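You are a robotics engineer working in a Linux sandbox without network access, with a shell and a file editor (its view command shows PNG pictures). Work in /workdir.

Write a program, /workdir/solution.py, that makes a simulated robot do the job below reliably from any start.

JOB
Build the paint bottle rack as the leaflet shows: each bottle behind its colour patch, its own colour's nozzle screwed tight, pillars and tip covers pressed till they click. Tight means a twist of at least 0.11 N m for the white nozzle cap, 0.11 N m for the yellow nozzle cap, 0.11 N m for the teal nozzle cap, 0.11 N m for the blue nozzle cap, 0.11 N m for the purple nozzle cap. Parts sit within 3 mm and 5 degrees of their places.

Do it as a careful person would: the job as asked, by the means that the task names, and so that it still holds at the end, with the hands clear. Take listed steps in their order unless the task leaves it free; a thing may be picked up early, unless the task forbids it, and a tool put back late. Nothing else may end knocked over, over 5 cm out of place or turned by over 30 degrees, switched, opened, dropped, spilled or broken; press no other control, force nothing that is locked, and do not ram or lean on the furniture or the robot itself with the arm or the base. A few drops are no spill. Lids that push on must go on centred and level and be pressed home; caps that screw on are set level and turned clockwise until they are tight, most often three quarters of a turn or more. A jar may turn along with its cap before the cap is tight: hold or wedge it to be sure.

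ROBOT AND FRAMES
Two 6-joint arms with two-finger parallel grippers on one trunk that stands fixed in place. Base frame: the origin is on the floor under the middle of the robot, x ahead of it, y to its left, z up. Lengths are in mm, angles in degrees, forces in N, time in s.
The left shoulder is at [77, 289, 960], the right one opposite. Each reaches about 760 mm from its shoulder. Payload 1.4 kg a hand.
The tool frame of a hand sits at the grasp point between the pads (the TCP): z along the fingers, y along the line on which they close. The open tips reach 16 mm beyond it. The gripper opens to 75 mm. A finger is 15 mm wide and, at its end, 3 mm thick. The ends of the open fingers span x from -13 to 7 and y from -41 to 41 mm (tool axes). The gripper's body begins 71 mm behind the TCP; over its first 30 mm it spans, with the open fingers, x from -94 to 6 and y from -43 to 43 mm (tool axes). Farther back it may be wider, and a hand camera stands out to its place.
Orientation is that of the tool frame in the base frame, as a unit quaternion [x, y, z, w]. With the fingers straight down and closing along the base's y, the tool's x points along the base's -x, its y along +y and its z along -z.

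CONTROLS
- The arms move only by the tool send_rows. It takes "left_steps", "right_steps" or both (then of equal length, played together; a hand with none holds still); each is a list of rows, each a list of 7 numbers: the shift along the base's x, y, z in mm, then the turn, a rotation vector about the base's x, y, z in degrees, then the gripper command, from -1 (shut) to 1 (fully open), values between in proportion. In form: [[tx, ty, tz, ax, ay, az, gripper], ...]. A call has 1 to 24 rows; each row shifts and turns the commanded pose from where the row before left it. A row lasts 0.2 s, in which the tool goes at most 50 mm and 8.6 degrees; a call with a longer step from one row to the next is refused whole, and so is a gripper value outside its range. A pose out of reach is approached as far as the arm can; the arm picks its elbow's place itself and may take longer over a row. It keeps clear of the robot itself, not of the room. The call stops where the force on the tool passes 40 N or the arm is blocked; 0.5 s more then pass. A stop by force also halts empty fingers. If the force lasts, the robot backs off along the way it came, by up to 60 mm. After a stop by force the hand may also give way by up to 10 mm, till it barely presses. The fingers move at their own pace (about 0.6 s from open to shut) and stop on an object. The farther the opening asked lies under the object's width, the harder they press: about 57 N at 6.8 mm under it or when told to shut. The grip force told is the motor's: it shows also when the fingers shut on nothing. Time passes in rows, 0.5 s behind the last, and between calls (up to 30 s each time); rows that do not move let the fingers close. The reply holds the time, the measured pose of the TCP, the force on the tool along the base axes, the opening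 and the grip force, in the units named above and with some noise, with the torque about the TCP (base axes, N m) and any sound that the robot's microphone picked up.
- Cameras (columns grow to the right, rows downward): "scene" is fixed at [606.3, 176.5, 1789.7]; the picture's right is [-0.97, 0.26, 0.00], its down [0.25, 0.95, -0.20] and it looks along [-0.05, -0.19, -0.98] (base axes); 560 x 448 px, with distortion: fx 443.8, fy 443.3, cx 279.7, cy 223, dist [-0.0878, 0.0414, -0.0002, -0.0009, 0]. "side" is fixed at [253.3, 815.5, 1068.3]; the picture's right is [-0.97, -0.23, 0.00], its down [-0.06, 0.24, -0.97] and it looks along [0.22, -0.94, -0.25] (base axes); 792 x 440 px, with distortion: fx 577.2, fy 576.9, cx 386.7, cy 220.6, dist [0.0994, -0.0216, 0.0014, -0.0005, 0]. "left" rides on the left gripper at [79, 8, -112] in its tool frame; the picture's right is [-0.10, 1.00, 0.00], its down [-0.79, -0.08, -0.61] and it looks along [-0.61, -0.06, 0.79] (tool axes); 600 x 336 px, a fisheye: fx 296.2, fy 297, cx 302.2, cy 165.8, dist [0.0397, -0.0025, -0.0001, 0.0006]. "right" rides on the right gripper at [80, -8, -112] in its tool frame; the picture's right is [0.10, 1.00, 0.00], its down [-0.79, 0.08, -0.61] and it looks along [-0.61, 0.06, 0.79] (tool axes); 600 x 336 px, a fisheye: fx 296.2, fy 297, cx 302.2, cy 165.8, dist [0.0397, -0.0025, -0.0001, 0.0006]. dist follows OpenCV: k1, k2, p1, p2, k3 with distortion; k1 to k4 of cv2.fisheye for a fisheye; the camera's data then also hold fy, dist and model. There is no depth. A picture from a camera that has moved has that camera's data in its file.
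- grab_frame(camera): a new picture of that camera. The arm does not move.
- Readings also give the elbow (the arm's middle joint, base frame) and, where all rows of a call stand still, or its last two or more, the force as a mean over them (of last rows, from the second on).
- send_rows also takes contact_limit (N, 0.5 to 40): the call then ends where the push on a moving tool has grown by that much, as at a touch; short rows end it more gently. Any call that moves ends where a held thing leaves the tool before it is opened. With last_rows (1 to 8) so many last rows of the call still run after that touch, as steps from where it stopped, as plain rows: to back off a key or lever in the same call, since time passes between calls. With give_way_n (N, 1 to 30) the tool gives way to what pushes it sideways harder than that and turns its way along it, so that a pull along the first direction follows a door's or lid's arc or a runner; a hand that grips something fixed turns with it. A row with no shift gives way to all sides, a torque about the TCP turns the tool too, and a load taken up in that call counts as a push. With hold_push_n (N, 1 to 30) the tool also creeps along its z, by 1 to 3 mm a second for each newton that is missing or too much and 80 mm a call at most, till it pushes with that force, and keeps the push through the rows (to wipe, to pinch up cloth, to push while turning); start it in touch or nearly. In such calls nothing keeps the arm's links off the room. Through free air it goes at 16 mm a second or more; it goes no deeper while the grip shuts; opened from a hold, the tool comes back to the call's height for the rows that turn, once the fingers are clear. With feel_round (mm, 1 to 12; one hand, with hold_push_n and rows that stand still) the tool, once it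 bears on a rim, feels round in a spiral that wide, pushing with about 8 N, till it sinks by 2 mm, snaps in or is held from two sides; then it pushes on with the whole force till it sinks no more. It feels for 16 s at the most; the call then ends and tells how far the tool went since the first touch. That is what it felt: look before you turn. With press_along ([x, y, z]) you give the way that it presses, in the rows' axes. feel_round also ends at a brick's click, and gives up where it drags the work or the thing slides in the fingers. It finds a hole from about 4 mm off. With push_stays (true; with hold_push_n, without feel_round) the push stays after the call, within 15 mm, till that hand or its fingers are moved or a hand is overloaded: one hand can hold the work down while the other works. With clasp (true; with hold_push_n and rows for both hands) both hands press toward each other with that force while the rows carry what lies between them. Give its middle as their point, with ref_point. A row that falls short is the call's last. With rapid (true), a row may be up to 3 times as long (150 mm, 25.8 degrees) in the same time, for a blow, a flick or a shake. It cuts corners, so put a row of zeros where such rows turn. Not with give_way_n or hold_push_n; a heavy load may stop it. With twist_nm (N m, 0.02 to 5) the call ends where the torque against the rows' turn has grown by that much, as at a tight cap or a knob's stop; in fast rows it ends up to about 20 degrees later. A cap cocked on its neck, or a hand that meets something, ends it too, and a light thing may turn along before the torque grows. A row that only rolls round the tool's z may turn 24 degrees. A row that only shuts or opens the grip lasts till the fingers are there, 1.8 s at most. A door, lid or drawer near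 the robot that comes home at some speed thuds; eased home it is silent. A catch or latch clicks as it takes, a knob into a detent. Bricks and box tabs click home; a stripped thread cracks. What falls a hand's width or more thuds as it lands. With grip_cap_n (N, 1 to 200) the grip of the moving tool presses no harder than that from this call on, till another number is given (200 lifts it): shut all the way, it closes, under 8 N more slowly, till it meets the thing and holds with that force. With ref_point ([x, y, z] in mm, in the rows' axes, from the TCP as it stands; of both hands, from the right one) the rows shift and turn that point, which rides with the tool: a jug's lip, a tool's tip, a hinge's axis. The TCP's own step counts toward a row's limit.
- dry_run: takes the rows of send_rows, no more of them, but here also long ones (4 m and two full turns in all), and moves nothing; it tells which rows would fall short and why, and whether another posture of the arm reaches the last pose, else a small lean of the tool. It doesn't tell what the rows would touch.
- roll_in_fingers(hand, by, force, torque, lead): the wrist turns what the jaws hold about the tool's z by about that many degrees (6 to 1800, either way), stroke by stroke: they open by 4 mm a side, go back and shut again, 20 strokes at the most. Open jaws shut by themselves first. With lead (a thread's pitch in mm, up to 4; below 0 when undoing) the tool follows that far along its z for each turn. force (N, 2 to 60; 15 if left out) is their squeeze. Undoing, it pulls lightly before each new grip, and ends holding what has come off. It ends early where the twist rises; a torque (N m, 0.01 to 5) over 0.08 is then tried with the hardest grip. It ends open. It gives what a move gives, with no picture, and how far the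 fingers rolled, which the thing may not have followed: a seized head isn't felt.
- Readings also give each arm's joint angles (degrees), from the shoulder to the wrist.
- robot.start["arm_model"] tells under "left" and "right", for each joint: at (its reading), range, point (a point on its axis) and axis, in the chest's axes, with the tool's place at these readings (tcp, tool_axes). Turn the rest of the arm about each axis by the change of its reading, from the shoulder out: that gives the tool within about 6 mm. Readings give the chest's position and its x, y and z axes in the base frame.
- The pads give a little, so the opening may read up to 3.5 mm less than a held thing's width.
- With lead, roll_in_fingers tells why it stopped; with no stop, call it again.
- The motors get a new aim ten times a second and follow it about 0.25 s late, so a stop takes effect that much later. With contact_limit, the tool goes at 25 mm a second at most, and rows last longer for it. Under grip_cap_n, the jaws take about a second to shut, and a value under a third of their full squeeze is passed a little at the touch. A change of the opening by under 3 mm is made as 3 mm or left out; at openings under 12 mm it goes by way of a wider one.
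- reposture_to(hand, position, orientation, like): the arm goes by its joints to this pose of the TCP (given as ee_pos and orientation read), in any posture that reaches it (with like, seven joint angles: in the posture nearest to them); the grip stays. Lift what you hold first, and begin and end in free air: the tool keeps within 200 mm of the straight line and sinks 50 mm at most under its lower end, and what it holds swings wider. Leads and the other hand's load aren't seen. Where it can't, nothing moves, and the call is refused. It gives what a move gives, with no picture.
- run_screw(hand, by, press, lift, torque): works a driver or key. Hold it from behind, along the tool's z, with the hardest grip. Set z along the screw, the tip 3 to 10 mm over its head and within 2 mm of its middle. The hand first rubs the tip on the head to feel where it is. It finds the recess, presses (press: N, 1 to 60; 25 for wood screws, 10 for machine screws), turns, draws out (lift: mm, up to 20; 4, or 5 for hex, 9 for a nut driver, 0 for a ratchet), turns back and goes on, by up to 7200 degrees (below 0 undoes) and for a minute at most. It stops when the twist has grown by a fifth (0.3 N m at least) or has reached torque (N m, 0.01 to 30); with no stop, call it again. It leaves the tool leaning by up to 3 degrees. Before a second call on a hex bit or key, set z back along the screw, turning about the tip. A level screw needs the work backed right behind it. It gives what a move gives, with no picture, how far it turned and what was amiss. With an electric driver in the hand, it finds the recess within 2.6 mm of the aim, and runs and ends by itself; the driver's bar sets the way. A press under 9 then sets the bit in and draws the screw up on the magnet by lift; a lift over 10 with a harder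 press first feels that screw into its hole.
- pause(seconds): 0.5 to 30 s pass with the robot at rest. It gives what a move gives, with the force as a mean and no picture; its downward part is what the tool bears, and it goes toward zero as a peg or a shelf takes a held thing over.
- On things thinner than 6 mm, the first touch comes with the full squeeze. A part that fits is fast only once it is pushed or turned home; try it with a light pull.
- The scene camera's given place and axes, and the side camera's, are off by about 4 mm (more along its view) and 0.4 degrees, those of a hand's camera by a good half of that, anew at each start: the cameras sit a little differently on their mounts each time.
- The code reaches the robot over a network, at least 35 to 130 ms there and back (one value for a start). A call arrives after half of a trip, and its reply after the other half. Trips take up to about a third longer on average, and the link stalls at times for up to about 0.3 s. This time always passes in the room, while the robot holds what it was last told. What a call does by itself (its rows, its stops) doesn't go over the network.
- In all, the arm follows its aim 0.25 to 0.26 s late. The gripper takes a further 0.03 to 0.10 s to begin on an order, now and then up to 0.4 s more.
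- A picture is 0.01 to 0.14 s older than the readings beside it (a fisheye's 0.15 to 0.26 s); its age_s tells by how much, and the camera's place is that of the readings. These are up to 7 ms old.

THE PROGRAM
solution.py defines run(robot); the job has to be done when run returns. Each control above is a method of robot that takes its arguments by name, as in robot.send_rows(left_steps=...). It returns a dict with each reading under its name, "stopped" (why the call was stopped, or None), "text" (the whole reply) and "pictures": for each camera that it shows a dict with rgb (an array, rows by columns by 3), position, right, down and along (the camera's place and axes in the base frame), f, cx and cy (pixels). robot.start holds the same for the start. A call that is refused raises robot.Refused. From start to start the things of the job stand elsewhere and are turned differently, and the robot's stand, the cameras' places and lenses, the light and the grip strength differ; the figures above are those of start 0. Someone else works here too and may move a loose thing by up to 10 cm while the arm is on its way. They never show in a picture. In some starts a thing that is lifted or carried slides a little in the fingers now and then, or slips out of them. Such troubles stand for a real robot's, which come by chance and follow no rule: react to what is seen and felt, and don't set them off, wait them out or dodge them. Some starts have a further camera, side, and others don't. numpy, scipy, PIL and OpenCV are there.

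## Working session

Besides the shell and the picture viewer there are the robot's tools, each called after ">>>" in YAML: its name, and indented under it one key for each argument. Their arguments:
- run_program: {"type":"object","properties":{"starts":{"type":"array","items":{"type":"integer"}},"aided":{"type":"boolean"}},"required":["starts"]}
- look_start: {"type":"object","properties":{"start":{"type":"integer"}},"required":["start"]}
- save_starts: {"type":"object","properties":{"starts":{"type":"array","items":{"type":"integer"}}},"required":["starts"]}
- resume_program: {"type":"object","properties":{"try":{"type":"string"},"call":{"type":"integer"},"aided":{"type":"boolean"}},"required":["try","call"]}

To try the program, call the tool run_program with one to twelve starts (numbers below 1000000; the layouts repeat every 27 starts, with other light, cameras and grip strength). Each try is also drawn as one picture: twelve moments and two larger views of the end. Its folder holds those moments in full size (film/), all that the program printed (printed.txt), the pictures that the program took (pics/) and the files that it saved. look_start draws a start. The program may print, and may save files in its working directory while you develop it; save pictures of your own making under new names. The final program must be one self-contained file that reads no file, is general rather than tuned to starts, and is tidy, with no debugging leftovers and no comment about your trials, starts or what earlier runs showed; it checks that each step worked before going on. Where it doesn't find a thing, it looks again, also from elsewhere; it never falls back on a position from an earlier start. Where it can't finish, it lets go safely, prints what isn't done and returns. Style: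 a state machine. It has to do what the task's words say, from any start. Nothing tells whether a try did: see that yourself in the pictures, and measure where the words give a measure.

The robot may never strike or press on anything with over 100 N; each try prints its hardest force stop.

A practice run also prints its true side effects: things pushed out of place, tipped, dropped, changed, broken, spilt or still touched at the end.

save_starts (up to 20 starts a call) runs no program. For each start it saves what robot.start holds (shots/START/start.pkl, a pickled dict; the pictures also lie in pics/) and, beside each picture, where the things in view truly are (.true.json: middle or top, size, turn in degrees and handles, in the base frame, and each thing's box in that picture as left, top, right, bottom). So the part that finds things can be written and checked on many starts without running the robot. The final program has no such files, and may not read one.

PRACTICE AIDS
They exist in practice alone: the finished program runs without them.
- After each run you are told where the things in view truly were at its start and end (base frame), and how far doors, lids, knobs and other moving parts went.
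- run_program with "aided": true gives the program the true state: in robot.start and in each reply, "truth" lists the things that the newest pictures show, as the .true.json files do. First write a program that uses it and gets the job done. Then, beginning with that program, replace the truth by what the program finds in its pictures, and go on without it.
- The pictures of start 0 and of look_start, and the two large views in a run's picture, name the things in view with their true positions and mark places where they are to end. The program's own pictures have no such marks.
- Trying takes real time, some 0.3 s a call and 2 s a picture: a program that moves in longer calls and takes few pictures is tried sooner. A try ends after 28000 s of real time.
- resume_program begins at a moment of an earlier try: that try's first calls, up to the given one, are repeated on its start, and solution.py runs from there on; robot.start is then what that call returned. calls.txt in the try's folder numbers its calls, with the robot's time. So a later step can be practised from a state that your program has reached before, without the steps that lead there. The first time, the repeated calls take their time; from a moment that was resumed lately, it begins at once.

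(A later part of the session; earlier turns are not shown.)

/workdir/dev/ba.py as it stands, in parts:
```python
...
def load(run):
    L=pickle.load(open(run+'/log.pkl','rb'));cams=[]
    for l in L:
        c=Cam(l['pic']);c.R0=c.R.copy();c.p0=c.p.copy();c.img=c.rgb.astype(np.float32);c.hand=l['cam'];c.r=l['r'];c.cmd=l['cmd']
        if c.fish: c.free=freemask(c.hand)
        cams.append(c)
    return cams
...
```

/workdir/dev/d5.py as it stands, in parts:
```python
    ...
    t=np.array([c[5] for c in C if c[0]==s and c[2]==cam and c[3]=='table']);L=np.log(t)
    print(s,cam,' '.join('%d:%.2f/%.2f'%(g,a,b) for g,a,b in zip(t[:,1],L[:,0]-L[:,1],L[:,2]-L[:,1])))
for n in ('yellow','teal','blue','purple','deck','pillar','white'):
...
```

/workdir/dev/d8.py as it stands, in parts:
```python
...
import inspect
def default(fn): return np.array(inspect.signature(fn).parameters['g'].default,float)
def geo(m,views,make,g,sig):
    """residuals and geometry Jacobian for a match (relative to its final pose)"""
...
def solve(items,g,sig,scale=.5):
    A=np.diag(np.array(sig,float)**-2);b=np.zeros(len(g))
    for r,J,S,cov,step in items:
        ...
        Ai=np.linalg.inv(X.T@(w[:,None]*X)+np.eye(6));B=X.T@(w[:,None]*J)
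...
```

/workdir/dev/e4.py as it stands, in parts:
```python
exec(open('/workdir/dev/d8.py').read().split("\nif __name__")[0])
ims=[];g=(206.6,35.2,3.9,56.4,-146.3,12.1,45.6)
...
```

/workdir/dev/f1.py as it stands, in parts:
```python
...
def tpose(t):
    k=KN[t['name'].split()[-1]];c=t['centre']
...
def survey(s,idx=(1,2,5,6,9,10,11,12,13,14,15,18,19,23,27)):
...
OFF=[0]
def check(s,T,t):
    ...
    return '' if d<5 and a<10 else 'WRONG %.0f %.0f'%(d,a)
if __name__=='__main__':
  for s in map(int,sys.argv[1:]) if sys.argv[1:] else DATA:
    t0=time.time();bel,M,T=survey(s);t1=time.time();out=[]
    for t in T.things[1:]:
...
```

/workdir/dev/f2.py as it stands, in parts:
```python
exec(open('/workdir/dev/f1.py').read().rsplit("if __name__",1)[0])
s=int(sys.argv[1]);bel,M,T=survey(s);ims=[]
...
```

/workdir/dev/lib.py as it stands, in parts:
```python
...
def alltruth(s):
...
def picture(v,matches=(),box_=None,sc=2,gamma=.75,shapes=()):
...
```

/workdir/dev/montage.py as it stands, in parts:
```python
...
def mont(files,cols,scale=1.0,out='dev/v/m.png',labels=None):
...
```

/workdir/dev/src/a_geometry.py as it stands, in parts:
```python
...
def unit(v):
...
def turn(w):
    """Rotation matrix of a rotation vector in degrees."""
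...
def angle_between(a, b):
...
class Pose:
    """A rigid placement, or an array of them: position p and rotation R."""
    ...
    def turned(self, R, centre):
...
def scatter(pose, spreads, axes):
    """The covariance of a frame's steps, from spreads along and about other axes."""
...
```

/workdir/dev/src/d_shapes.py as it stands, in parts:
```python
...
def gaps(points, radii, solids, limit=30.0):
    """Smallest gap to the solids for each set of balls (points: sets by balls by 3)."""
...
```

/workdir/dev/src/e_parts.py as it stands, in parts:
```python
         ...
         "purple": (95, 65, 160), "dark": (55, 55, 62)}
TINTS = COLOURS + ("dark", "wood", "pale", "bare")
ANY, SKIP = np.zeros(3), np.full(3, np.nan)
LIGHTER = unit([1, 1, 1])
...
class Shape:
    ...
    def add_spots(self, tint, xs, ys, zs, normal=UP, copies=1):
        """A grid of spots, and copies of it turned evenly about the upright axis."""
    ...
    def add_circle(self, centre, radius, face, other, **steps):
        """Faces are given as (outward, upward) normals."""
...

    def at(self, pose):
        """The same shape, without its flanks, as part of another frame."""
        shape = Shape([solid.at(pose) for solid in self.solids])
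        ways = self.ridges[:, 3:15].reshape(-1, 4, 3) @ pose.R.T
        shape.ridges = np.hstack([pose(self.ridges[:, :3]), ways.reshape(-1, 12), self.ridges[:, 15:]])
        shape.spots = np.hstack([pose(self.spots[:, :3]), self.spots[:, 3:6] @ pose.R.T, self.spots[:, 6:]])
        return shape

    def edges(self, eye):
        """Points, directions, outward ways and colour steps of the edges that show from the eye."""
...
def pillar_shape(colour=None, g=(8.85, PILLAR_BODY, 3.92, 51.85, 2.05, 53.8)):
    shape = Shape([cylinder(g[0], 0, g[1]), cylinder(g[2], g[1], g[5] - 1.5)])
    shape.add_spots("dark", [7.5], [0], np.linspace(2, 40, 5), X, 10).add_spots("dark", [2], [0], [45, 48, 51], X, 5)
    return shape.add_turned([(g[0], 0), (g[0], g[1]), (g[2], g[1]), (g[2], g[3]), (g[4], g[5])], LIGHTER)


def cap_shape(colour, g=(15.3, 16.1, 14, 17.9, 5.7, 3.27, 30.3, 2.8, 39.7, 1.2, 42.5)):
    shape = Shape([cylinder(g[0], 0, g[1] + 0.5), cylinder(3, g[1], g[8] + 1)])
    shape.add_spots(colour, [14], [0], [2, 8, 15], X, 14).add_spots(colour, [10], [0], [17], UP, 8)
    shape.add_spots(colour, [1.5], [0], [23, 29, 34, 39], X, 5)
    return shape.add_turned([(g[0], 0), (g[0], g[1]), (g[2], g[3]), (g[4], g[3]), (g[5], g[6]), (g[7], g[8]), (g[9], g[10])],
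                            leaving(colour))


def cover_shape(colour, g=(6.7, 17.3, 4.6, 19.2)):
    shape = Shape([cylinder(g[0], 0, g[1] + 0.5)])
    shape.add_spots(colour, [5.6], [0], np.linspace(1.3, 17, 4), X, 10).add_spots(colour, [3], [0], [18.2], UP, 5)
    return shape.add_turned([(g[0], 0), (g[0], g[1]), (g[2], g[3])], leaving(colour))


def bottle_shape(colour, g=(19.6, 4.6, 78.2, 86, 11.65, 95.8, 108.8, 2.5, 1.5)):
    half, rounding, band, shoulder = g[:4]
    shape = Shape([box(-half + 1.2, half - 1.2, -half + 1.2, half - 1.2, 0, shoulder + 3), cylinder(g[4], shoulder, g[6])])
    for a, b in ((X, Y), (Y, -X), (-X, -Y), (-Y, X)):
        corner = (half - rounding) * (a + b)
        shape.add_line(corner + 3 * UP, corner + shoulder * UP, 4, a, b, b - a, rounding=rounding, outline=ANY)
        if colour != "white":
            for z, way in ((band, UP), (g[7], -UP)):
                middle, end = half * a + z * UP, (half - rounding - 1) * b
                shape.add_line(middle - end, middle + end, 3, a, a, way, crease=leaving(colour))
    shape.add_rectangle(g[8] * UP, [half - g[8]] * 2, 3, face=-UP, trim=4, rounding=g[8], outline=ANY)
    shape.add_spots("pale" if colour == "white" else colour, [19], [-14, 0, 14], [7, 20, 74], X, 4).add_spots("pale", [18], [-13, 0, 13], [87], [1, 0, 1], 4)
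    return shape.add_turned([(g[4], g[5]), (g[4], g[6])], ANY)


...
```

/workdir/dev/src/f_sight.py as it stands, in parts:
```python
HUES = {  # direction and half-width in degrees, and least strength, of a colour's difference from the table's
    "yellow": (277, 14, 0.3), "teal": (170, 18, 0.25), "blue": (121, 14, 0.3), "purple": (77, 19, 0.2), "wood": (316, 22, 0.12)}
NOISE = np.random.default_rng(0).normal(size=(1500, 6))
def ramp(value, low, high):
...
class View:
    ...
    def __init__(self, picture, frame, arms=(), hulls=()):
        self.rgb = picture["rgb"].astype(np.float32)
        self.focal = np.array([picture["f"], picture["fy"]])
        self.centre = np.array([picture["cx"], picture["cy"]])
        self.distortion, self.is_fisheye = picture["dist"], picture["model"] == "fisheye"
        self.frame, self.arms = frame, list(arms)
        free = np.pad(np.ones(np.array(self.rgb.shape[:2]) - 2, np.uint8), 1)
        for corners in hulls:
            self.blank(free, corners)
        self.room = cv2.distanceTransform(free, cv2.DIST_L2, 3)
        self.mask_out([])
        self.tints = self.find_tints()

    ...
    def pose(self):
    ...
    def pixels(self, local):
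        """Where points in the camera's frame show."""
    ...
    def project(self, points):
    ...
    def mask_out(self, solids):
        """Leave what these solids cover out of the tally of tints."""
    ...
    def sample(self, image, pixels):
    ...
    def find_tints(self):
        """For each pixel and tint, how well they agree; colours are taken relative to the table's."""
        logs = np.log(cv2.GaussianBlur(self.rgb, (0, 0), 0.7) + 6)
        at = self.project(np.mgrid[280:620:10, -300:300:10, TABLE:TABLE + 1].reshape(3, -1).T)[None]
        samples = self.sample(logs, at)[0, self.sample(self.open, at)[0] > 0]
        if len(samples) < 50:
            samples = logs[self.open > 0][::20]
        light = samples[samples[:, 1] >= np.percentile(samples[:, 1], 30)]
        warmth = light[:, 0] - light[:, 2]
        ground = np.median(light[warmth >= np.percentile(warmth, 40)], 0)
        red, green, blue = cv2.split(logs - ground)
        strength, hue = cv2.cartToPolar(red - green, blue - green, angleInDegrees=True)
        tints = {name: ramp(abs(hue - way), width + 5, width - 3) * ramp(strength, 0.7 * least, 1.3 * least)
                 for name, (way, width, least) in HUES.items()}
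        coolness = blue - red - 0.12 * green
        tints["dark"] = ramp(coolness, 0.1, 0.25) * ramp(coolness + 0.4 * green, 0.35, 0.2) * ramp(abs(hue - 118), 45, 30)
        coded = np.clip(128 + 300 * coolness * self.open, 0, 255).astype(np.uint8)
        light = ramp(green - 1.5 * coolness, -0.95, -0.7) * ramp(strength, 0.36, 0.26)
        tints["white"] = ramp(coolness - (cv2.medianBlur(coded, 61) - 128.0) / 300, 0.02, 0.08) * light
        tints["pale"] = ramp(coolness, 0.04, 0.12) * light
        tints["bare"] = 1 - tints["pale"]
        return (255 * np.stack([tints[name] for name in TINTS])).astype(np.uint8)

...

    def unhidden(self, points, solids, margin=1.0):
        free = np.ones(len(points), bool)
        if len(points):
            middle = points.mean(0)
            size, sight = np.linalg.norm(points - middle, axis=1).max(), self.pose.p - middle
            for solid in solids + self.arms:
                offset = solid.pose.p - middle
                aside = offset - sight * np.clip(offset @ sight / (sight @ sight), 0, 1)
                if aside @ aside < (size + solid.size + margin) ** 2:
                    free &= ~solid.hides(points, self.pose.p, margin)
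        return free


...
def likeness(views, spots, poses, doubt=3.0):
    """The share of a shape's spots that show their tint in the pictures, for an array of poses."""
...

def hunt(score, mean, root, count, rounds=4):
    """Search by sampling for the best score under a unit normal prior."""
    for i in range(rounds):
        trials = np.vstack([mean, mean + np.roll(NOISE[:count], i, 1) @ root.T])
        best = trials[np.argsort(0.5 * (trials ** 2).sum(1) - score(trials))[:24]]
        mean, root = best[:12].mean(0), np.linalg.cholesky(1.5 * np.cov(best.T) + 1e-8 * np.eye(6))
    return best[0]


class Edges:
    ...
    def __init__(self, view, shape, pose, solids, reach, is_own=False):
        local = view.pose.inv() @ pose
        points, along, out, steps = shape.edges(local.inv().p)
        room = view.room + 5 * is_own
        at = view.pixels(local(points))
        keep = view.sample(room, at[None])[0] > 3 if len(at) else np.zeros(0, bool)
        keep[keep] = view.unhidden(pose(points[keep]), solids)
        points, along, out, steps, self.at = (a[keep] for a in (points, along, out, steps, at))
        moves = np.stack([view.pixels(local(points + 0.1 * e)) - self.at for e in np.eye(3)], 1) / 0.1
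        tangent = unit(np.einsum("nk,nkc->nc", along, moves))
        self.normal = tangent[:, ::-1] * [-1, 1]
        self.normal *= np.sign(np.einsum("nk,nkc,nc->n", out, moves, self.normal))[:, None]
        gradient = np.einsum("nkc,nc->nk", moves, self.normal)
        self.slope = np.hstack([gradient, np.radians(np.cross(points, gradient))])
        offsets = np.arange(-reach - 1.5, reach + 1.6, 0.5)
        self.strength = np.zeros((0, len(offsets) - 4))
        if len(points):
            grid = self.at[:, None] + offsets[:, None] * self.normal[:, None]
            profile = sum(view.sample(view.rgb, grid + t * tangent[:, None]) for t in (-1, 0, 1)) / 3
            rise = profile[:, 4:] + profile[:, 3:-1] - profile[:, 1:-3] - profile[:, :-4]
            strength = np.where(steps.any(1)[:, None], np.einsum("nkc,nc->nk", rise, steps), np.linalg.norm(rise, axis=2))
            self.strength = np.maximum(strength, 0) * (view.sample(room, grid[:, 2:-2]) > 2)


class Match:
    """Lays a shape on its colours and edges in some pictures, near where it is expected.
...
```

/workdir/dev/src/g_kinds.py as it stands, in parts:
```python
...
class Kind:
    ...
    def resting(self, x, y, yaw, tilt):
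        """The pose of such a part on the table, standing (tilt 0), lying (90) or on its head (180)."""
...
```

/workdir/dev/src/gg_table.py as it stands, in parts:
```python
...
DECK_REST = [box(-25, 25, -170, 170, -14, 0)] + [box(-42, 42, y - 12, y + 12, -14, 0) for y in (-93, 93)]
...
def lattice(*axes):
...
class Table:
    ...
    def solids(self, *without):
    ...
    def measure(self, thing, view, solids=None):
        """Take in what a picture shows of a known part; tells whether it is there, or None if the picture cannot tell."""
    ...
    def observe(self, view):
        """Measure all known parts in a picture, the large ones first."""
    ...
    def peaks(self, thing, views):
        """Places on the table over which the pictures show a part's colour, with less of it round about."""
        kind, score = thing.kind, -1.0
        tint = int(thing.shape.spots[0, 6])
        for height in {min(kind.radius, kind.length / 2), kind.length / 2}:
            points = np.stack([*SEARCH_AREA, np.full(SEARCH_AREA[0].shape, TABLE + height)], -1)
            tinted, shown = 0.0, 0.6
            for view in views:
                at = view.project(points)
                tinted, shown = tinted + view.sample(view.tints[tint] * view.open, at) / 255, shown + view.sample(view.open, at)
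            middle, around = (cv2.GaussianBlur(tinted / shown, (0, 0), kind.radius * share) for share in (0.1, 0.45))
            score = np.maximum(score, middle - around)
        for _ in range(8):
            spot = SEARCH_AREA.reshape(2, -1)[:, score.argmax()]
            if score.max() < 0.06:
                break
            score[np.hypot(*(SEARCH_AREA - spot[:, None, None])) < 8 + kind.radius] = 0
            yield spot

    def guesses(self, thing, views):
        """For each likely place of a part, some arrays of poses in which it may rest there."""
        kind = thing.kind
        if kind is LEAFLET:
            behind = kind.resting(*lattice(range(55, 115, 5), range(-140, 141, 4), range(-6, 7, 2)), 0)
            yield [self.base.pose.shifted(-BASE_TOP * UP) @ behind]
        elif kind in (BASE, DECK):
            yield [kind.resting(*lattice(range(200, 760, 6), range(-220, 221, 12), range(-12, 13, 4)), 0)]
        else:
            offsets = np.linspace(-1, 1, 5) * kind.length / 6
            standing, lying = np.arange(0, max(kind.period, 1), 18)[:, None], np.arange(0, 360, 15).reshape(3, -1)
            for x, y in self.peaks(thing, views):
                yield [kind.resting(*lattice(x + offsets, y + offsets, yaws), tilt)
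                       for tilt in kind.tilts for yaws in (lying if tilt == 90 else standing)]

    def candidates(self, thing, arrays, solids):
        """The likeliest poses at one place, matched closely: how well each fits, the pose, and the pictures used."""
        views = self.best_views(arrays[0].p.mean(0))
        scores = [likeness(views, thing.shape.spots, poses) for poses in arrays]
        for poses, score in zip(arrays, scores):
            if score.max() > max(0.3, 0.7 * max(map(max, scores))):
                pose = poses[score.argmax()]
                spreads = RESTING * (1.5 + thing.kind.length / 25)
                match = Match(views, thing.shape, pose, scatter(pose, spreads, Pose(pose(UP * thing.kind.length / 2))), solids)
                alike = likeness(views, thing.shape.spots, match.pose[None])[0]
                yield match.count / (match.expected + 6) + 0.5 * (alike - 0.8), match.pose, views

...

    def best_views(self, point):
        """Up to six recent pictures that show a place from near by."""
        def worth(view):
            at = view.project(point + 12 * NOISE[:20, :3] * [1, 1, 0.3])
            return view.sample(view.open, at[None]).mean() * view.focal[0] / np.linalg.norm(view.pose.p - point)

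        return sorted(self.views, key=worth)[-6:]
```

View /workdir/dev/v/m.png

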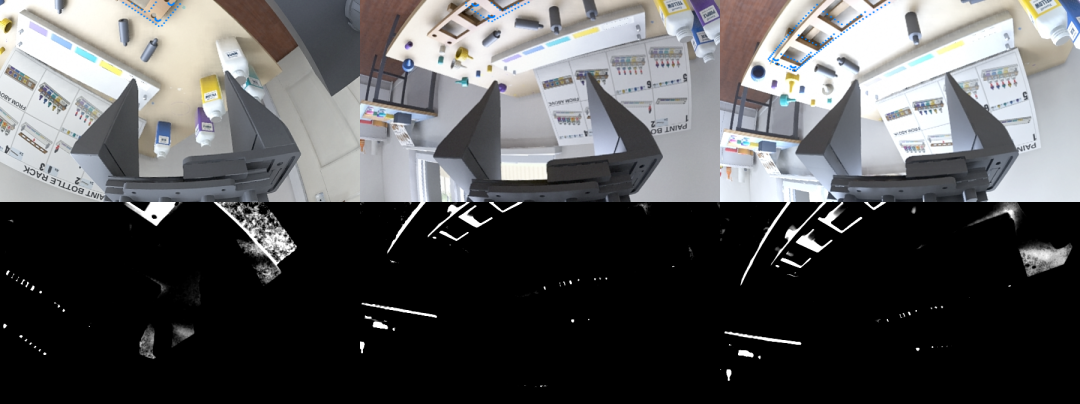

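```bash
cd /workdir; cat > dev/f4.py <<'E'
import pickle,numpy as np
np.set_printoptions(precision=2,suppress=True,linewidth=200)
R,C,S=pickle.load(open('dev/d3.pkl','rb'))
for name in ('deck','teal bottle','purple bottle'):
  print(name)
  for s in S:
    L=[(c[4],c[5]) for c in C if c[0]==s and c[3]==name]
    d=np.vstack([np.log(a+6)-np.log(t+6) for a,t in L]);x,y=d[:,0]-d[:,1],d[:,2]-d[:,1]
    print(' ',s,np.median([t for a,t in L],0).astype(int),np.median(np.vstack([a for a,t in L]),0).astype(int),'hue',np.percentile(np.degrees(np.arctan2(y,x))%360,[10,50,90]).astype(int),'str',np.percentile(np.hypot(x,y),[10,50,90]),'g',np.percentile(d[:,1],[10,50,90]))
E
python dev/f4.py
```

```text
deck
  1 [204 192 171] [197 165 134] hue [278 313 336] str [0.07 0.15 0.25] g [-0.41 -0.15  0.08]
  0 [168 164 151] [165 142 118] hue [300 317 342] str [0.06 0.14 0.25] g [-0.36 -0.14  0.07]
  10 [176 169 160] [167 149 124] hue [ 36 312 331] str [0.04 0.17 0.27] g [-0.38 -0.15  0.14]
  11 [185 184 176] [184 167 146] hue [156 312 340] str [0.05 0.14 0.26] g [-0.34 -0.08  0.1 ]
  13 [169 164 153] [151 127 100] hue [307 315 331] str [0.09 0.19 0.27] g [-0.54 -0.26 -0.08]
  17 [195 192 183] [181 155 128] hue [304 315 334] str [0.08 0.17 0.26] g [-0.46 -0.23 -0.04]
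  2 [175 166 153] [175 147 123] hue [ 28 313 335] str [0.05 0.15 0.24] g [-0.39 -0.14  0.12]
  20 [174 165 156] [156 136 112] hue [ 69 313 334] str [0.06 0.17 0.26] g [-0.51 -0.21  0.03]
  25 [206 201 183] [196 168 145] hue [ 60 308 331] str [0.05 0.14 0.25] g [-0.44 -0.16  0.05]
  3 [171 164 152] [161 138 114] hue [304 317 336] str [0.07 0.15 0.25] g [-0.42 -0.18  0.03]
  5 [178 172 161] [168 145 126] hue [302 317 338] str [0.06 0.14 0.25] g [-0.41 -0.19  0.02]
  7 [204 194 177] [194 164 136] hue [ 40 313 342] str [0.05 0.14 0.25] g [-0.42 -0.16  0.05]
  8 [214 209 194] [175 154 125] hue [304 315 335] str [0.07 0.16 0.26] g [-0.53 -0.26 -0.11]
teal bottle
  1 [216 205 181] [82 98 90] hue [134 162 175] str [0.09 0.31 0.88] g [-0.84 -0.7  -0.02]
  0 [166 161 148] [64 85 90] hue [146 164 170] str [0.18 0.34 0.79] g [-0.8  -0.56 -0.22]
  10 [175 169 155] [59 89 95] hue [148 165 180] str [0.14 0.28 0.85] g [-0.8  -0.61 -0.02]
  11 [172 179 176] [ 74 101 105] hue [145 166 177] str [0.21 0.33 0.59] g [-1.15 -0.52 -0.12]
  13 [164 156 136] [57 91 89] hue [139 166 176] str [0.17 0.38 0.8 ] g [-0.99 -0.6  -0.04]
  17 [178 173 159] [67 79 67] hue [135 166 224] str [0.23 0.41 0.63] g [-1.43 -0.84 -0.13]
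  2 [171 162 150] [38 82 90] hue [143 167 169] str [0.29 0.68 0.95] g [-1.   -0.66  0.07]
  20 [191 188 175] [ 50  93 114] hue [143 162 173] str [0.27 0.49 0.64] g [-1.31 -0.47 -0.16]
  25 [192 182 164] [64 81 83] hue [124 165 173] str [0.14 0.3  0.68] g [-1.15 -0.78 -0.15]
  3 [166 160 147] [54 91 97] hue [150 166 169] str [0.33 0.64 0.89] g [-1.   -0.55 -0.03]
  5 [178 173 159] [ 73  97 106] hue [145 160 178] str [0.11 0.3  0.73] g [-0.9  -0.54 -0.02]
  7 [203 194 179] [65 87 85] hue [144 167 175] str [0.15 0.32 0.62] g [-1.18 -0.73 -0.23]
  8 [195 196 181] [ 82 117 115] hue [140 162 177] str [0.21 0.35 0.8 ] g [-0.94 -0.49  0.04]
purple bottle
  1 [186 174 152] [74 62 93] hue [70 76 99] str [0.22 0.42 0.7 ] g [-1.44 -0.96 -0.24]
  0 [167 161 150] [62 53 79] hue [ 69  81 107] str [0.2  0.37 0.73] g [-1.54 -1.01 -0.26]
  10 [172 167 152] [59 51 80] hue [ 73  78 104] str [0.23 0.51 0.79] g [-1.76 -1.23 -0.18]
  11 [172 175 175] [68 62 88] hue [ 64  76 102] str [0.15 0.33 0.55] g [-1.53 -0.97 -0.41]
  13 [164 156 148] [54 49 60] hue [ 65  75 103] str [0.14 0.33 0.66] g [-1.92 -1.29 -0.46]
  17 [193 188 171] [68 60 85] hue [66 76 97] str [0.17 0.45 0.69] g [-1.56 -1.16 -0.3 ]
  2 [176 164 151] [74 57 93] hue [ 72  77 103] str [0.23 0.39 0.69] g [-1.5  -1.   -0.32]
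  20 [174 171 160] [63 65 84] hue [ 83  95 114] str [0.12 0.27 0.57] g [-1.39 -0.97 -0.46]
  25 [193 184 167] [70 62 83] hue [ 65  76 110] str [0.14 0.3  0.63] g [-1.79 -1.01 -0.4 ]
  3 [167 159 151] [80 75 95] hue [ 69  78 100] str [0.13 0.37 0.63] g [-1.48 -0.73 -0.37]
  5 [168 163 155] [55 49 64] hue [ 61  75 101] str [0.14 0.33 0.61] g [-1.59 -1.14 -0.39]
  7 [203 194 179] [74 70 99] hue [ 73  92 111] str [0.18 0.31 0.58] g [-1.48 -0.94 -0.56]
  8 [226 221 209] [ 87  84 100] hue [ 53  78 104] str [0.12 0.27 0.51] g [-1.39 -0.9  -0.35]
```

```bash
cd /workdir; sed -i 's/"wood": (316, 22, 0.12)/"wood": (316, 24, 0.085)/' dev/src/f_sight.py; cat > dev/f4.py <<'E'
exec(open('/workdir/dev/f1.py').read().rsplit("if __name__",1)[0])
def seed(s):
    bel,M,T=survey(s)
    for u in alltruth(s):
        k,c,p=tpose(u);t=[t for t in T.of(k,c) if not t.known][0];t.put(p,[6,6,.02,.02,.02,2])
    for r in range(2):
        for v in T.views: T.observe(v)
    return T
if __name__=='__main__':
  for s in map(int,sys.argv[1:]):
    T=seed(s);out=[]
    for t in [T.deck]+T.of(BOTTLE)+T.of(CAP,'white')+T.of(COVER,'white'):
        if not t.known: continue
        o=[]
        for sol in (T.solids(t),T.solids(t,*T.of(BOTTLE))):
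            for v in T.views: v.mask_out(sol)
            vs=T.best_views(t.centre);m=Match(vs,t.shape,t.pose,scatter(t.pose,RESTING,t.pose),sol);o.append('%.2f/%.2f'%(m.support,likeness(vs,t.shape.spots,t.pose[None])[0]))
        out.append(str(t)[:8]+' '+' '.join(o[:1+(t.kind is BOTTLE)]))
    print(s,' | '.join(out))
E
python dev/f4.py 1 2 3 5 >/tmp/a.txt & python dev/f4.py 7 8 20 25; wait; cat /tmp/a.txt
```

```text
7 deck 0.83/0.50 | purple b 0.75/0.67 0.51/0.38 | blue bot 0.87/0.67 0.80/0.59 | teal bot 0.76/0.65 0.61/0.52 | yellow b 0.77/0.66 0.74/0.63 | white bo 0.80/0.77 0.82/0.88 | white ca 0.70/0.36 | white co 0.72/0.39
8 deck 0.83/0.60 | purple b 0.73/0.66 0.65/0.49 | blue bot 0.73/0.67 0.63/0.59 | teal bot 0.75/0.75 0.61/0.50 | yellow b 0.74/0.60 0.73/0.61 | white bo 0.81/0.89 0.81/0.90 | white ca 0.50/0.24 | white co 0.72/0.52
20 deck 0.82/0.80 | purple b 0.75/0.51 0.59/0.33 | blue bot 0.85/0.82 0.70/0.62 | teal bot 0.65/0.70 0.52/0.46 | yellow b 0.83/0.79 0.84/0.71 | white bo 0.87/0.94 0.87/0.95 | white ca 0.84/0.70 | white co 0.77/0.95
25 deck 0.81/0.44 | purple b 0.66/0.59 0.62/0.53 | blue bot 0.66/0.55 0.65/0.49 | teal bot 0.64/0.56 0.57/0.47 | yellow b 0.81/0.68 0.79/0.72 | white bo 0.71/0.70 0.72/0.76 | white ca 0.79/0.85 | white co 0.87/0.68
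1 deck 0.88/0.66 | purple b 0.90/0.84 0.87/0.82 | blue bot 0.84/0.72 0.84/0.72 | teal bot 0.78/0.69 0.44/0.27 | yellow b 0.84/0.87 0.84/0.87 | white bo 0.89/0.74 0.86/0.80 | white ca 0.75/0.70 | white co 0.85/0.92
2 deck 0.86/0.54 | purple b 0.32/0.69 0.28/0.33 | blue bot 0.81/0.78 0.67/0.54 | teal bot 0.81/0.83 0.63/0.59 | yellow b 0.85/0.75 0.87/0.76 | white bo 0.84/0.96 0.83/0.95 | white ca 0.52/0.76 | white co 0.89/0.69
3 deck 0.89/0.83 | purple b 0.75/0.73 0.60/0.53 | blue bot 0.84/0.64 0.82/0.62 | teal bot 0.70/0.70 0.62/0.57 | yellow b 0.78/0.76 0.82/0.76 | white bo 0.86/0.80 0.87/0.83 | white ca 0.77/0.87 | white co 0.89/0.78
5 deck 0.80/0.85 | purple b 0.76/0.71 0.75/0.64 | blue bot 0.79/0.55 0.79/0.55 | teal bot 0.75/0.56 0.58/0.35 | yellow b 0.81/0.79 0.81/0.79 | white bo 0.84/0.82 0.84/0.88 | white ca 0.86/0.23 | white co 0.88/0.46
```

```bash
cd /workdir; cat > dev/f5.py <<'E'
exec(open('/workdir/dev/f4.py').read().rsplit("if __name__",1)[0])
ims=[]
for s,names in ((3,['yellow cover']),(13,['teal cover']),(1,['white cover']),(5,['white cover','white cap']),(8,['white cap'])):
    T=seed(s)
    for t in T.things:
        if str(t) in names:
            for v in T.views: v.mask_out(T.solids(t))
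            for v in T.best_views(t.centre)[-4:]:
                c=v.project(t.centre);r=20 if t.kind is COVER else 32;x,y=np.clip(c-r,0,np.array(v.rgb.shape[1::-1])-2*r).astype(int)
                ims.append(cv2.resize(picture(v,box_=(x,y,2*r,2*r),sc=4,gamma=1),(120,120)))
                if t.colour=='white': ims[-1][:40,:40]=cv2.resize(v.tints[0][y:y+2*r,x:x+2*r],(40,40))[...,None]
mont(ims,8)
E
python dev/f5.py
```

```text
(no output)
```

View /workdir/dev/v/m.png

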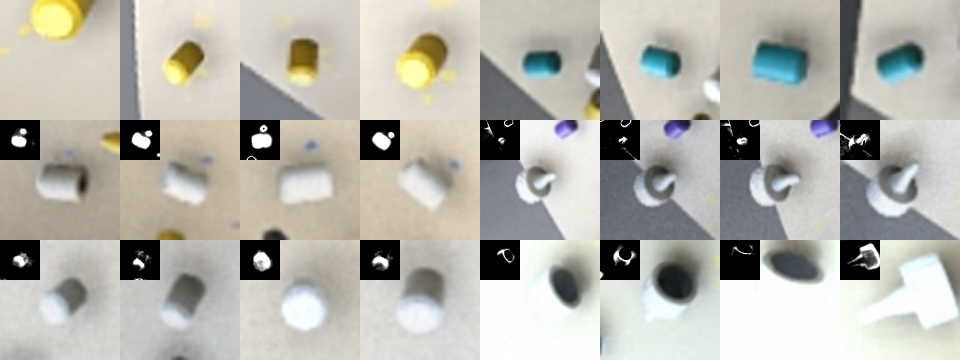

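```bash
cd /workdir; python - <<'E'
p='dev/src/f_sight.py';s=open(p).read()
s=s.replace('''        self.mask_out([])
''','''        self.glare = cv2.erode((self.rgb.min(2) > 243).astype(np.uint8), np.ones((3, 3)))
        self.mask_out([])
''')
s=s.replace('''        tints["white"] = ramp(coolness - (cv2.medianBlur(coded, 61) - 128.0) / 300, 0.02, 0.08) * light
''','''        cooler = coolness - (cv2.medianBlur(coded, 61) - 128.0) / 300
        shaded = np.log(cv2.medianBlur(self.rgb[..., 1].astype(np.uint8), 61) + 6.0) - logs[..., 1]
        tints["white"] = np.maximum(light * np.maximum(ramp(cooler, 0.02, 0.08), 0.5 * ramp(abs(shaded), 0.08, 0.2)), 0.4 * self.glare)
        tints["hollow"] = ramp(shaded, 0.5, 0.9)
''')
s=s.replace("keep = view.sample(room, at[None])[0] > 3 if len(at) else np.zeros(0, bool)","keep = view.sample(room * (1 - view.glare), at[None])[0] > 3 if len(at) else np.zeros(0, bool)")
s=s.replace("room = view.room + 5 * is_own","room = view.room + 5 if is_own else view.room")
s=s.replace("keep = view.sample(room * (1 - view.glare), at[None])[0] > 3 if len(at) else np.zeros(0, bool)","keep = (view.sample(room, at[None])[0] > 3) & (view.sample(view.glare, at[None])[0] == 0) if len(at) else np.zeros(0, bool)")
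open(p,'w').write(s)

p='dev/src/e_parts.py';s=open(p).read()
s=s.replace('("dark", "wood", "pale", "bare")','("dark", "wood", "pale", "bare", "hollow")')
s=s.replace("    def at(self, pose):",'''    def add_hollow(self, radius):
        """The dark opening in the underside of a round part."""
        self.add_circle(np.zeros(3), radius, (0, -1), (0, -1), crease=LIGHTER)
        self.ridges[-int(10 + 2 * radius):, 12:15] = unit(self.ridges[-int(10 + 2 * radius):, :3])
        return self.add_spots("hollow", [0.5 * radius], [0], [0], -UP, 8)

    def at(self, pose):''')
s=s.replace("2.8, 39.7, 1.2, 42.5)","2.8, 39.7, 1.2, 42.5, 13.3)").replace("[23, 29, 34, 39], X, 5)","[23, 29, 34, 39], X, 5).add_hollow(g[11])")
s=s.replace("g=(6.7, 17.3, 4.6, 19.2)","g=(6.7, 17.3, 4.6, 19.2, 5.0)").replace("[18.2], UP, 5)","[18.2], UP, 8).add_hollow(g[4])")
s=s.replace("[45, 48, 51], X, 5)","[45, 48, 51], X, 5)")
open(p,'w').write(s)
E
cat > dev/f6.py <<'E'
exec(open('/workdir/dev/f4.py').read().rsplit("if __name__",1)[0])
import inspect
src=open('/workdir/dev/d8.py').read();exec(src[src.index('def default'):src.index('\nif __name__')])
TT=[seed(s) for s in (0,2,3,5,13,17)]
for kind,sig in ((COVER,[.01]*4+[2]),(CAP,[.01]*11+[2]),(BOTTLE,[.3,1,1,.01,.01,.01,.01,1,2]),(PILLAR,[.01]*6)):
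  g=default(kind.shape)
  for it in range(2):
    items=[];sup=[]
    for T in TT:
        for t in T.of(kind):
            if not t.known: continue
            sol=T.solids(t)
            for v in T.views: v.mask_out(sol)
            vs=T.best_views(t.centre);cov=scatter(t.pose,RESTING,t.pose);m=Match(vs,kind.shape(t.colour,g),t.pose,cov,sol);sup.append(m.support)
            items.append((*geo(m,vs,lambda g:kind.shape(t.colour,g),g,0),cov,m.step))
    g,d=solve(items,g,sig,.8);print(kind.name,g,d[-1],np.mean(sup))
ims=[]
for T in TT[:3]:
    for t in T.of(PILLAR):
        if t.pose.R[2,2]<.5 and len(ims)<8:
            v=min(T.views[:-1],key=lambda v:t.pose.R[:,2]@unit(v.pose.p-t.pose.p)+2*(v.sample(v.room,v.project(t.pose.p)[None,None])[0,0]<15));c=v.project(t.pose.p);x,y=np.clip(c-20,0,np.array(v.rgb.shape[1::-1])-40).astype(int);ims.append(picture(v,box_=(x,y,40,40),sc=3,gamma=.6))
mont(ims,8)
E
python dev/f6.py
```

```text
cover [ 6.69 17.3   4.6  19.2   6.14] 0.3468453199170315 0.938571181618101
cover [ 6.68 17.3   4.6  19.2   6.4 ] 0.2538492887667267 0.9438751904145258
cap [15.3  16.1  14.   17.89  5.7   3.27 30.3   2.8  39.7   1.2  42.5  13.35] 0.12356526831115905 0.7965566199885333
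cap [15.3  16.1  13.99 17.89  5.7   3.28 30.3   2.8  39.7   1.2  42.5  13.4 ] 0.12437359410894093 0.7983894423220925
bottle [ 19.53   4.89  78.29  86.    11.64  95.8  108.8    2.51   3.32] 0.2680819900502736 0.7774671603188115
bottle [ 19.49   4.92  78.3   86.    11.64  95.8  108.79   2.51   3.58] 0.25780261850023395 0.7884154986682997
pillar [ 8.84 42.    3.92 51.85  2.05 53.8 ] 0.009947257864717566 0.9249133625856687
pillar [ 8.82 42.    3.92 51.85  2.05 53.8 ] 0.009947216836236429 0.9249823369766267
```

View /workdir/dev/v/m.png

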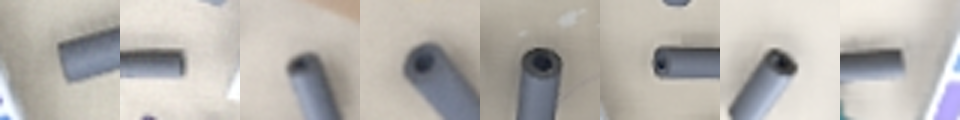

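```bash
cd /workdir; python - <<'E'
p='dev/src/e_parts.py';s=open(p).read()
s=s.replace("g=(19.6, 4.6, 78.2, 86, 11.65, 95.8, 108.8, 2.5, 1.5)","g=(19.5, 4.9, 78.3, 86, 11.65, 95.8, 108.8, 2.5, 3.6)").replace("42.5, 13.3)","42.5, 13.4)")
open(p,'w').write(s)
p='dev/src/gg_table.py';s=open(p).read()
i=s.index("    def candidates");j=s.index("    def best_views")
s=s[:i]+'''    def rate(self, thing, pose, spread, views, solids):
        """Match a part closely near a resting pose; tells how well it fits, and where."""
        covariance = scatter(pose, spread * RESTING, Pose(pose(UP * thing.kind.length / 2)))
        match = Match(views, thing.shape, pose, covariance, solids)
        alike = likeness(views, thing.shape.spots, match.pose[None])[0]
        return match.count / (match.expected + 6) + 0.3 * (alike - 0.65) - 0.1 * (pose.R[2, 2] < -0.5), match.pose

    def either_way(self, thing, pose, views, solids):
        """Rate a round part as it is and turned end for end."""
        middle = pose(thing.shape.solids[0].pose.p)
        ways = [pose, pose.turned(turn(180 * pose.R[:, 1]), middle)]
        ways = [way for way in ways if round(angle_between(way.R[:, 2], UP) / 90) * 90 in thing.kind.tilts]
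        return [self.rate(thing, way, 1.5, views, solids) for way in ways]

    def candidates(self, thing, arrays, solids):
        """The likeliest poses at one place: how well each fits, the pose, and the pictures used."""
        views = self.views if len(arrays) == 1 else self.best_views(arrays[0].p.mean(0))
        scores = [likeness(views, thing.shape.spots, poses, 3.0 * len(views)) for poses in arrays]
        likeliest = sorted(zip(scores, arrays), key=lambda entry: -entry[0].max())[:4]
        for score, poses in likeliest:
            if score.max() > max(0.25, 0.7 * likeliest[0][0].max()):
                pose = poses[score.argmax()]
                views = self.best_views(pose.p)
                yield *self.rate(thing, pose, 1.5 + thing.kind.length / 25 + 3 * (len(arrays) == 1), views, solids), views

    def search(self, thing, least=0.5):
        """Look for a part in the recent pictures; tells whether it was found."""
        solids = self.solids(thing)
        for view in self.views:
            view.mask_out(solids)
        found = [(0.0, None, [])]
        for arrays in self.guesses(thing, self.views):
            found = sorted(found + list(self.candidates(thing, arrays, solids)), key=lambda entry: -entry[0])
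            if found[0][0] > 0.78:
                break
        self.found = found
        score, pose, views = found[0]
        if views and thing.kind in (PILLAR, COVER):
            score, pose = max(self.either_way(thing, pose, views, solids), key=lambda entry: entry[0])
        if score > least:
            thing.put(pose, 2 * RESTING)
            for view in views:
                self.measure(thing, view, solids)
            if thing is self.deck and not self.deck_rest:
                self.deck_rest = [solid.at(thing.pose) for solid in DECK_REST]
        return thing.known

    def search_all(self):
        """Look for all parts that are not known, taking the clearest finds first."""
        for _, group in itertools.groupby(self.things, lambda thing: thing.kind):
            group = list(group)
            for least in (0.68, 0.5) if len(group) > 1 else (0.45,):
                for thing in group:
                    if not thing.known:
                        self.search(thing, least)

'''+s[j:]
s=s.replace("np.arange(0, max(kind.period, 1), 18)[:, None]","np.arange(0, max(kind.period, 1), 30)[:, None]")
s=s.replace("range(200, 760, 6), range(-220, 221, 12), range(-12, 13, 4)","range(200, 760, 6), range(-220, 221, 12), range(-10, 11, 5)")
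open(p,'w').write(s)
p='dev/f1.py';s=open(p).read()
i=s.index("    t0=time.time();bel");s=s[:i]+'''    t0=time.time();bel,M,T=survey(s);t1=time.time();out=[];F={};old=T.search
    def srch(t,l):
        r=old(t,l);F[t]=[e for e in T.found if e[2]];return r
    T.search=srch;T.search_all();OFF[0]=0
    for t in T.things[1:]:
        f=F[t];c=check(s,T,t) if t.known else 'MISSING'
        if c or f[0][0]<.62 or os.environ.get('V'): out.append('%s %s %s'%(t,c,' '.join('%.2f'%e[0] for e in f[:2])))
    print(s,'%.0fs'%(time.time()-t1),T.base.pose.inv()(T.leaflet.pose.p)[:2].round(),' | '.join(out),flush=True)
'''
open(p,'w').write(s)
E
export OMP_NUM_THREADS=1 OPENBLAS_NUM_THREADS=1; (python dev/f1.py 0 1 2 3 5 7 8 > /tmp/a.txt &  python dev/f1.py 10 11 13 17 20 25 > /tmp/b.txt; wait; cat /tmp/a.txt /tmp/b.txt)
```

```text
0 15s [79. 43.] white cover WRONG 256 90 0.80 0.56
1 15s [76. 10.] 
2 20s [76. 73.] 
3 18s [82. 24.] 
5 14s [78. 86.] 
7 20s [ 80. -40.] 
8 28s [ 88. -10.] white cap MISSING 0.39 0.36 | white cover WRONG 254 90 0.72 0.50
10 14s [ 85. -20.] 
11 16s [ 85. -28.] yellow cover WRONG 19 177 0.89 0.86
13 20s [ 86. -77.] white cap MISSING 0.42 0.40
17 20s [75. 10.] white cover WRONG 189 90 0.61 0.53
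20 20s [78. 10.] 
25 21s [ 84. -23.] blue bottle  0.62 0.61
```

```bash
cd /workdir; cat > dev/f2.py <<'E'
exec(open('/workdir/dev/f1.py').read().rsplit("if __name__",1)[0])
ims=[]
for a in sys.argv[1:]:
  s,name=a.split(':');s=int(s);bel,M,T=survey(s);F={};old=T.search
  def srch(t,l):
        r=old(t,l);F[t]=[e for e in T.found if e[2]];return r
  T.search=srch;T.search_all()
  for t in T.things:
    if str(t)==name:
        tr=[tpose(u)[2] for u in alltruth(s) if u['name'].split()[0]==t.colour and t.kind.name in u['name']][0]
        for v in T.views: v.mask_out(T.solids(t))
        print(s,t,[(round(e[0],2),e[1](UP*t.kind.length/2).round(),e[1].R[2,2].round(1)) for e in F[t][:3]],'true',tr(UP*t.kind.length/2),tr.R[2,2].round(),'peaks',[p.astype(int).tolist() for p in T.peaks(t,T.views)])
        e=F[t][0];r,pp=T.rate(t,tr,4,T.best_views(tr.p),T.solids(t));print(r)
        for pose,vs in ((e[1],e[2][-4:]),(pp,T.best_views(tr.p)[-4:])):
          for v in vs:
            c=v.project(pose(UP*t.kind.length/2));r=30;x,y=np.clip(c-r,0,np.array(v.rgb.shape[1::-1])-2*r).astype(int)
            ims.append(picture(v,box_=(x,y,2*r,2*r),sc=2,gamma=1,shapes=[(t.shape,pose)]*(v is vs[-1] or v is vs[0])))
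mont(ims,8)
E
export OMP_NUM_THREADS=1 OPENBLAS_NUM_THREADS=1; python dev/f2.py "0:white cover" "17:white cover" "13:white cap" "8:white cap"
```

```text
0 white cover [(np.float64(0.8), array([ 392., -213.,  727.]), np.float64(0.0)), (np.float64(0.56), array([ 392., -212.,  730.]), np.float64(1.0)), (np.float64(0.38), array([ 391., -212.,  727.]), np.float64(0.0))] true [ 638.  -320.   729.6] 1.0 peaks [[384, -216], [552, -220], [692, -140], [632, -320], [808, -136], [480, -308], [532, 44], [728, -264]]
0.9218320846557617
17 white cover [(np.float64(0.61), array([ 625., -171.,  727.]), np.float64(-0.0)), (np.float64(0.53), array([628., 236., 727.]), np.float64(0.0)), (np.float64(0.51), array([ 626., -170.,  727.]), np.float64(0.0))] true [ 480.  -280.   729.6] 1.0 peaks [[288, -320], [624, -176], [484, -188], [272, -56], [380, -236], [632, 240], [680, -264], [272, -40]]
0.8691473007202148
13 white cap [(np.float64(0.42), array([ 350., -339.,  735.]), np.float64(0.0)), (np.float64(0.4), array([ 339., -331.,  735.]), np.float64(0.0)), (np.float64(0.39), array([ 347., -328.,  735.]), np.float64(0.0))] true [ 357.  -328.   735.3] 0.0 peaks [[344, -336], [232, 0], [348, -360], [232, -64], [620, -280], [596, -272], [232, 24], [432, 76]]
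0.7534758448600769
8 white cap [(np.float64(0.39), array([ 689., -303.,  741.]), np.float64(1.0)), (np.float64(0.36), array([ 680., -305.,  735.]), np.float64(-0.0)), (np.float64(0.31), array([ 327., -214.,  741.]), np.float64(1.0))] true [ 430.  -312.   735.3] 0.0 peaks [[324, -184], [688, -312], [328, -136], [320, -224], [320, -436], [324, -112], [324, -88], [524, -68]]
0.5820914506912231
```

View /workdir/dev/v/m.png

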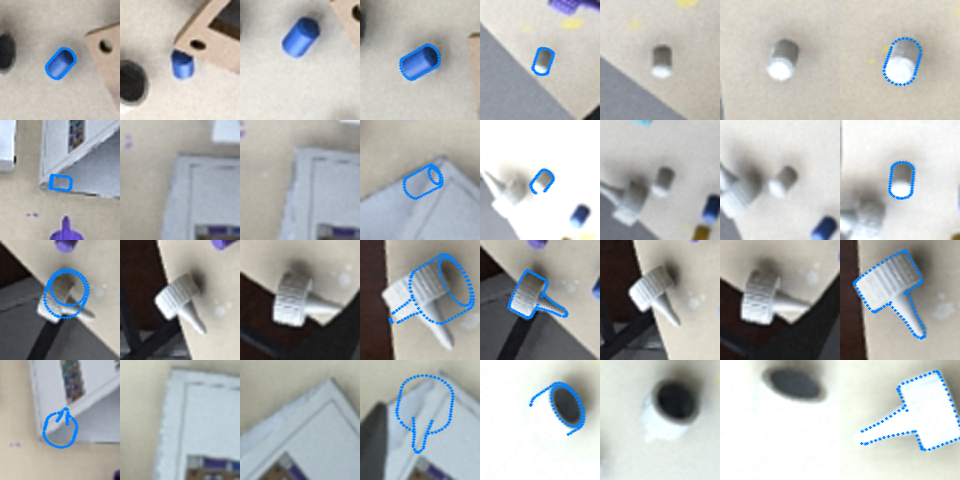

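```bash
cd /workdir; python - <<'E'
p='dev/src/f_sight.py';s=open(p).read()
s=s.replace('''        self.mask_out([])
''','''        self.gradient = np.dstack(np.gradient(cv2.GaussianBlur(np.log(self.rgb[..., 2] + 30), (0, 0), 1.0)))
        self.mask_out([])
''')
s=s.replace('''    def unhidden(self''','''    def crispness(self, shape, poses):
        """For nearby poses of one orientation: how many points of the shape's edges lie on edges, and how many show at all."""
        local = self.pose.inv() @ poses
        middle = local[len(local.p) // 2]
        points, along = (a[::2] for a in shape.edges(middle.inv().p)[:2])
        tangent = unit(self.pixels(middle(points + along)) - self.pixels(middle(points)))
        at = self.pixels(local(points))
        gradient, shown = self.sample(self.gradient, at), self.sample(self.open, at)
        across = np.maximum(abs((gradient * tangent * [1, -1]).sum(-1)) - abs((gradient * tangent[:, ::-1]).sum(-1)), 0)
        return (shown * across / (across + 0.015)).sum(1), shown.sum(1, dtype=float)

    def unhidden(self''')
s=s.replace('''def hunt(''','''def crispness(views, shape, poses):
    crisp, shown = np.sum([view.crispness(shape, poses) for view in views], 0)
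    return crisp / (shown + 10)


def hunt(''')
s=s.replace('''        tints["white"] = np.maximum(light * np.maximum(ramp(cooler, 0.02, 0.08), 0.5 * ramp(abs(shaded), 0.08, 0.2)), 0.4 * self.glare)
''','''        shading = np.maximum(ramp(abs(shaded), 0.06, 0.2), ramp(cv2.blur(np.linalg.norm(self.gradient, axis=2), (5, 5)), 0.008, 0.025))
        tints["white"] = np.maximum(light * np.maximum(ramp(cooler, 0.02, 0.08), 0.6 * shading), 0.2 * self.glare)
''')
s=s.replace("ramp(green - 1.5 * coolness, -0.95, -0.7) * ramp(strength, 0.36, 0.26)","ramp(green - 1.5 * coolness, -0.95, -0.7) * ramp(strength, 0.36, 0.26)")
open(p,'w').write(s)

p='dev/src/gg_table.py';s=open(p).read()
s=s.replace('''            middle, around = (cv2.GaussianBlur(tinted / shown, (0, 0), kind.radius * share) for share in (0.1, 0.45))
            score = np.maximum(score, middle - around)
''','''            size = 0.2 * kind.radius + 0.4
            (xx, xy), (_, yy) = map(np.gradient, np.gradient(cv2.GaussianBlur(tinted / shown, (0, 0), size)))
            score = np.maximum(score, size ** 2 * (-xx - yy - 0.8 * np.hypot(xx - yy, 2 * xy)))
''').replace("score.max() < 0.06","score.max() < 0.02").replace("with less of it round about","as a blob of its size")
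s=s.replace('''            offsets = np.linspace(-1, 1, 5) * kind.length / 6
            standing, lying = np.arange(0, max(kind.period, 1), 30)[:, None], np.arange(0, 360, 15).reshape(3, -1)
            for x, y in self.peaks(thing, views):
                yield [kind.resting(*lattice(x + offsets, y + offsets, yaws), tilt)
                       for tilt in kind.tilts for yaws in (lying if tilt == 90 else standing)]
''','''            offsets = np.linspace(-1, 1, 13) * min(18, 4 + kind.length / 4)
            for x, y in self.peaks(thing, views):
                yield [kind.resting(*lattice(x + offsets, y + offsets), yaw, tilt)
                       for tilt in kind.tilts for yaw in range(0, 360 if tilt == 90 else max(kind.period, 1), 15)]
''')
i=s.index("    def candidates");j=s.index("    def search(")
s=s[:i]+'''    def candidates(self, thing, arrays, solids):
        """The likeliest poses at one place: how well each fits, the pose, and the pictures used."""
        shape, is_large = thing.shape, len(arrays) == 1
        views = self.views if is_large else self.best_views(arrays[0].p.mean(0))[-4:]
        likeliest = []
        for poses in arrays:
            score = likeness(views, shape.spots, poses, 3.0 * len(views)) + (0 if is_large else 1.5 * crispness(views, shape, poses))
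            likeliest.append((score.max(), poses[score.argmax()]))
        likeliest.sort(key=lambda entry: -entry[0])
        for score, pose in likeliest[:3]:
            if score > 0.85 * likeliest[0][0]:
                views = self.best_views(pose.p)
                yield *self.rate(thing, pose, 5 if is_large else 2.5, views, solids), views

'''+s[j:]
s=s.replace('''        return match.count / (match.expected + 6) + 0.3''','''        if gaps(match.pose(thing.shape.solids[0].pose.p)[None, None], np.zeros(1), solids)[0] < 0.7 * min(thing.kind.radius, 8):
            return 0.0, pose
        return match.count / (match.expected + 12) + 0.3''')
s=s.replace("if gaps(match","if thing is not self.deck and gaps(match")
open(p,'w').write(s)
E
export OMP_NUM_THREADS=1 OPENBLAS_NUM_THREADS=1; (python dev/f1.py 0 1 2 3 5 7 8 > /tmp/a.txt &  python dev/f1.py 10 11 13 17 20 25 > /tmp/b.txt; wait; cat /tmp/a.txt /tmp/b.txt)
```

```text
0 21s [79. 43.] 
1 19s [76. 10.] 
2 25s [76. 73.] 
3 22s [82. 24.] 
5 23s [78. 86.] 
7 27s [ 80. -40.] 
8 39s [ 88. -10.] white cap  0.58 0.58
10 22s [ 85. -20.] yellow cover WRONG 13 90 0.77 0.76
11 21s [ 85. -28.] yellow cover WRONG 19 177 0.86 0.84
13 23s [ 86. -77.] 
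17 27s [75. 10.] white cover WRONG 189 90 0.58 0.57
20 33s [78. 10.] purple bottle  0.58 0.57 | teal bottle  0.62 0.61
25 27s [ 84. -23.] blue bottle  0.60 0.60
```

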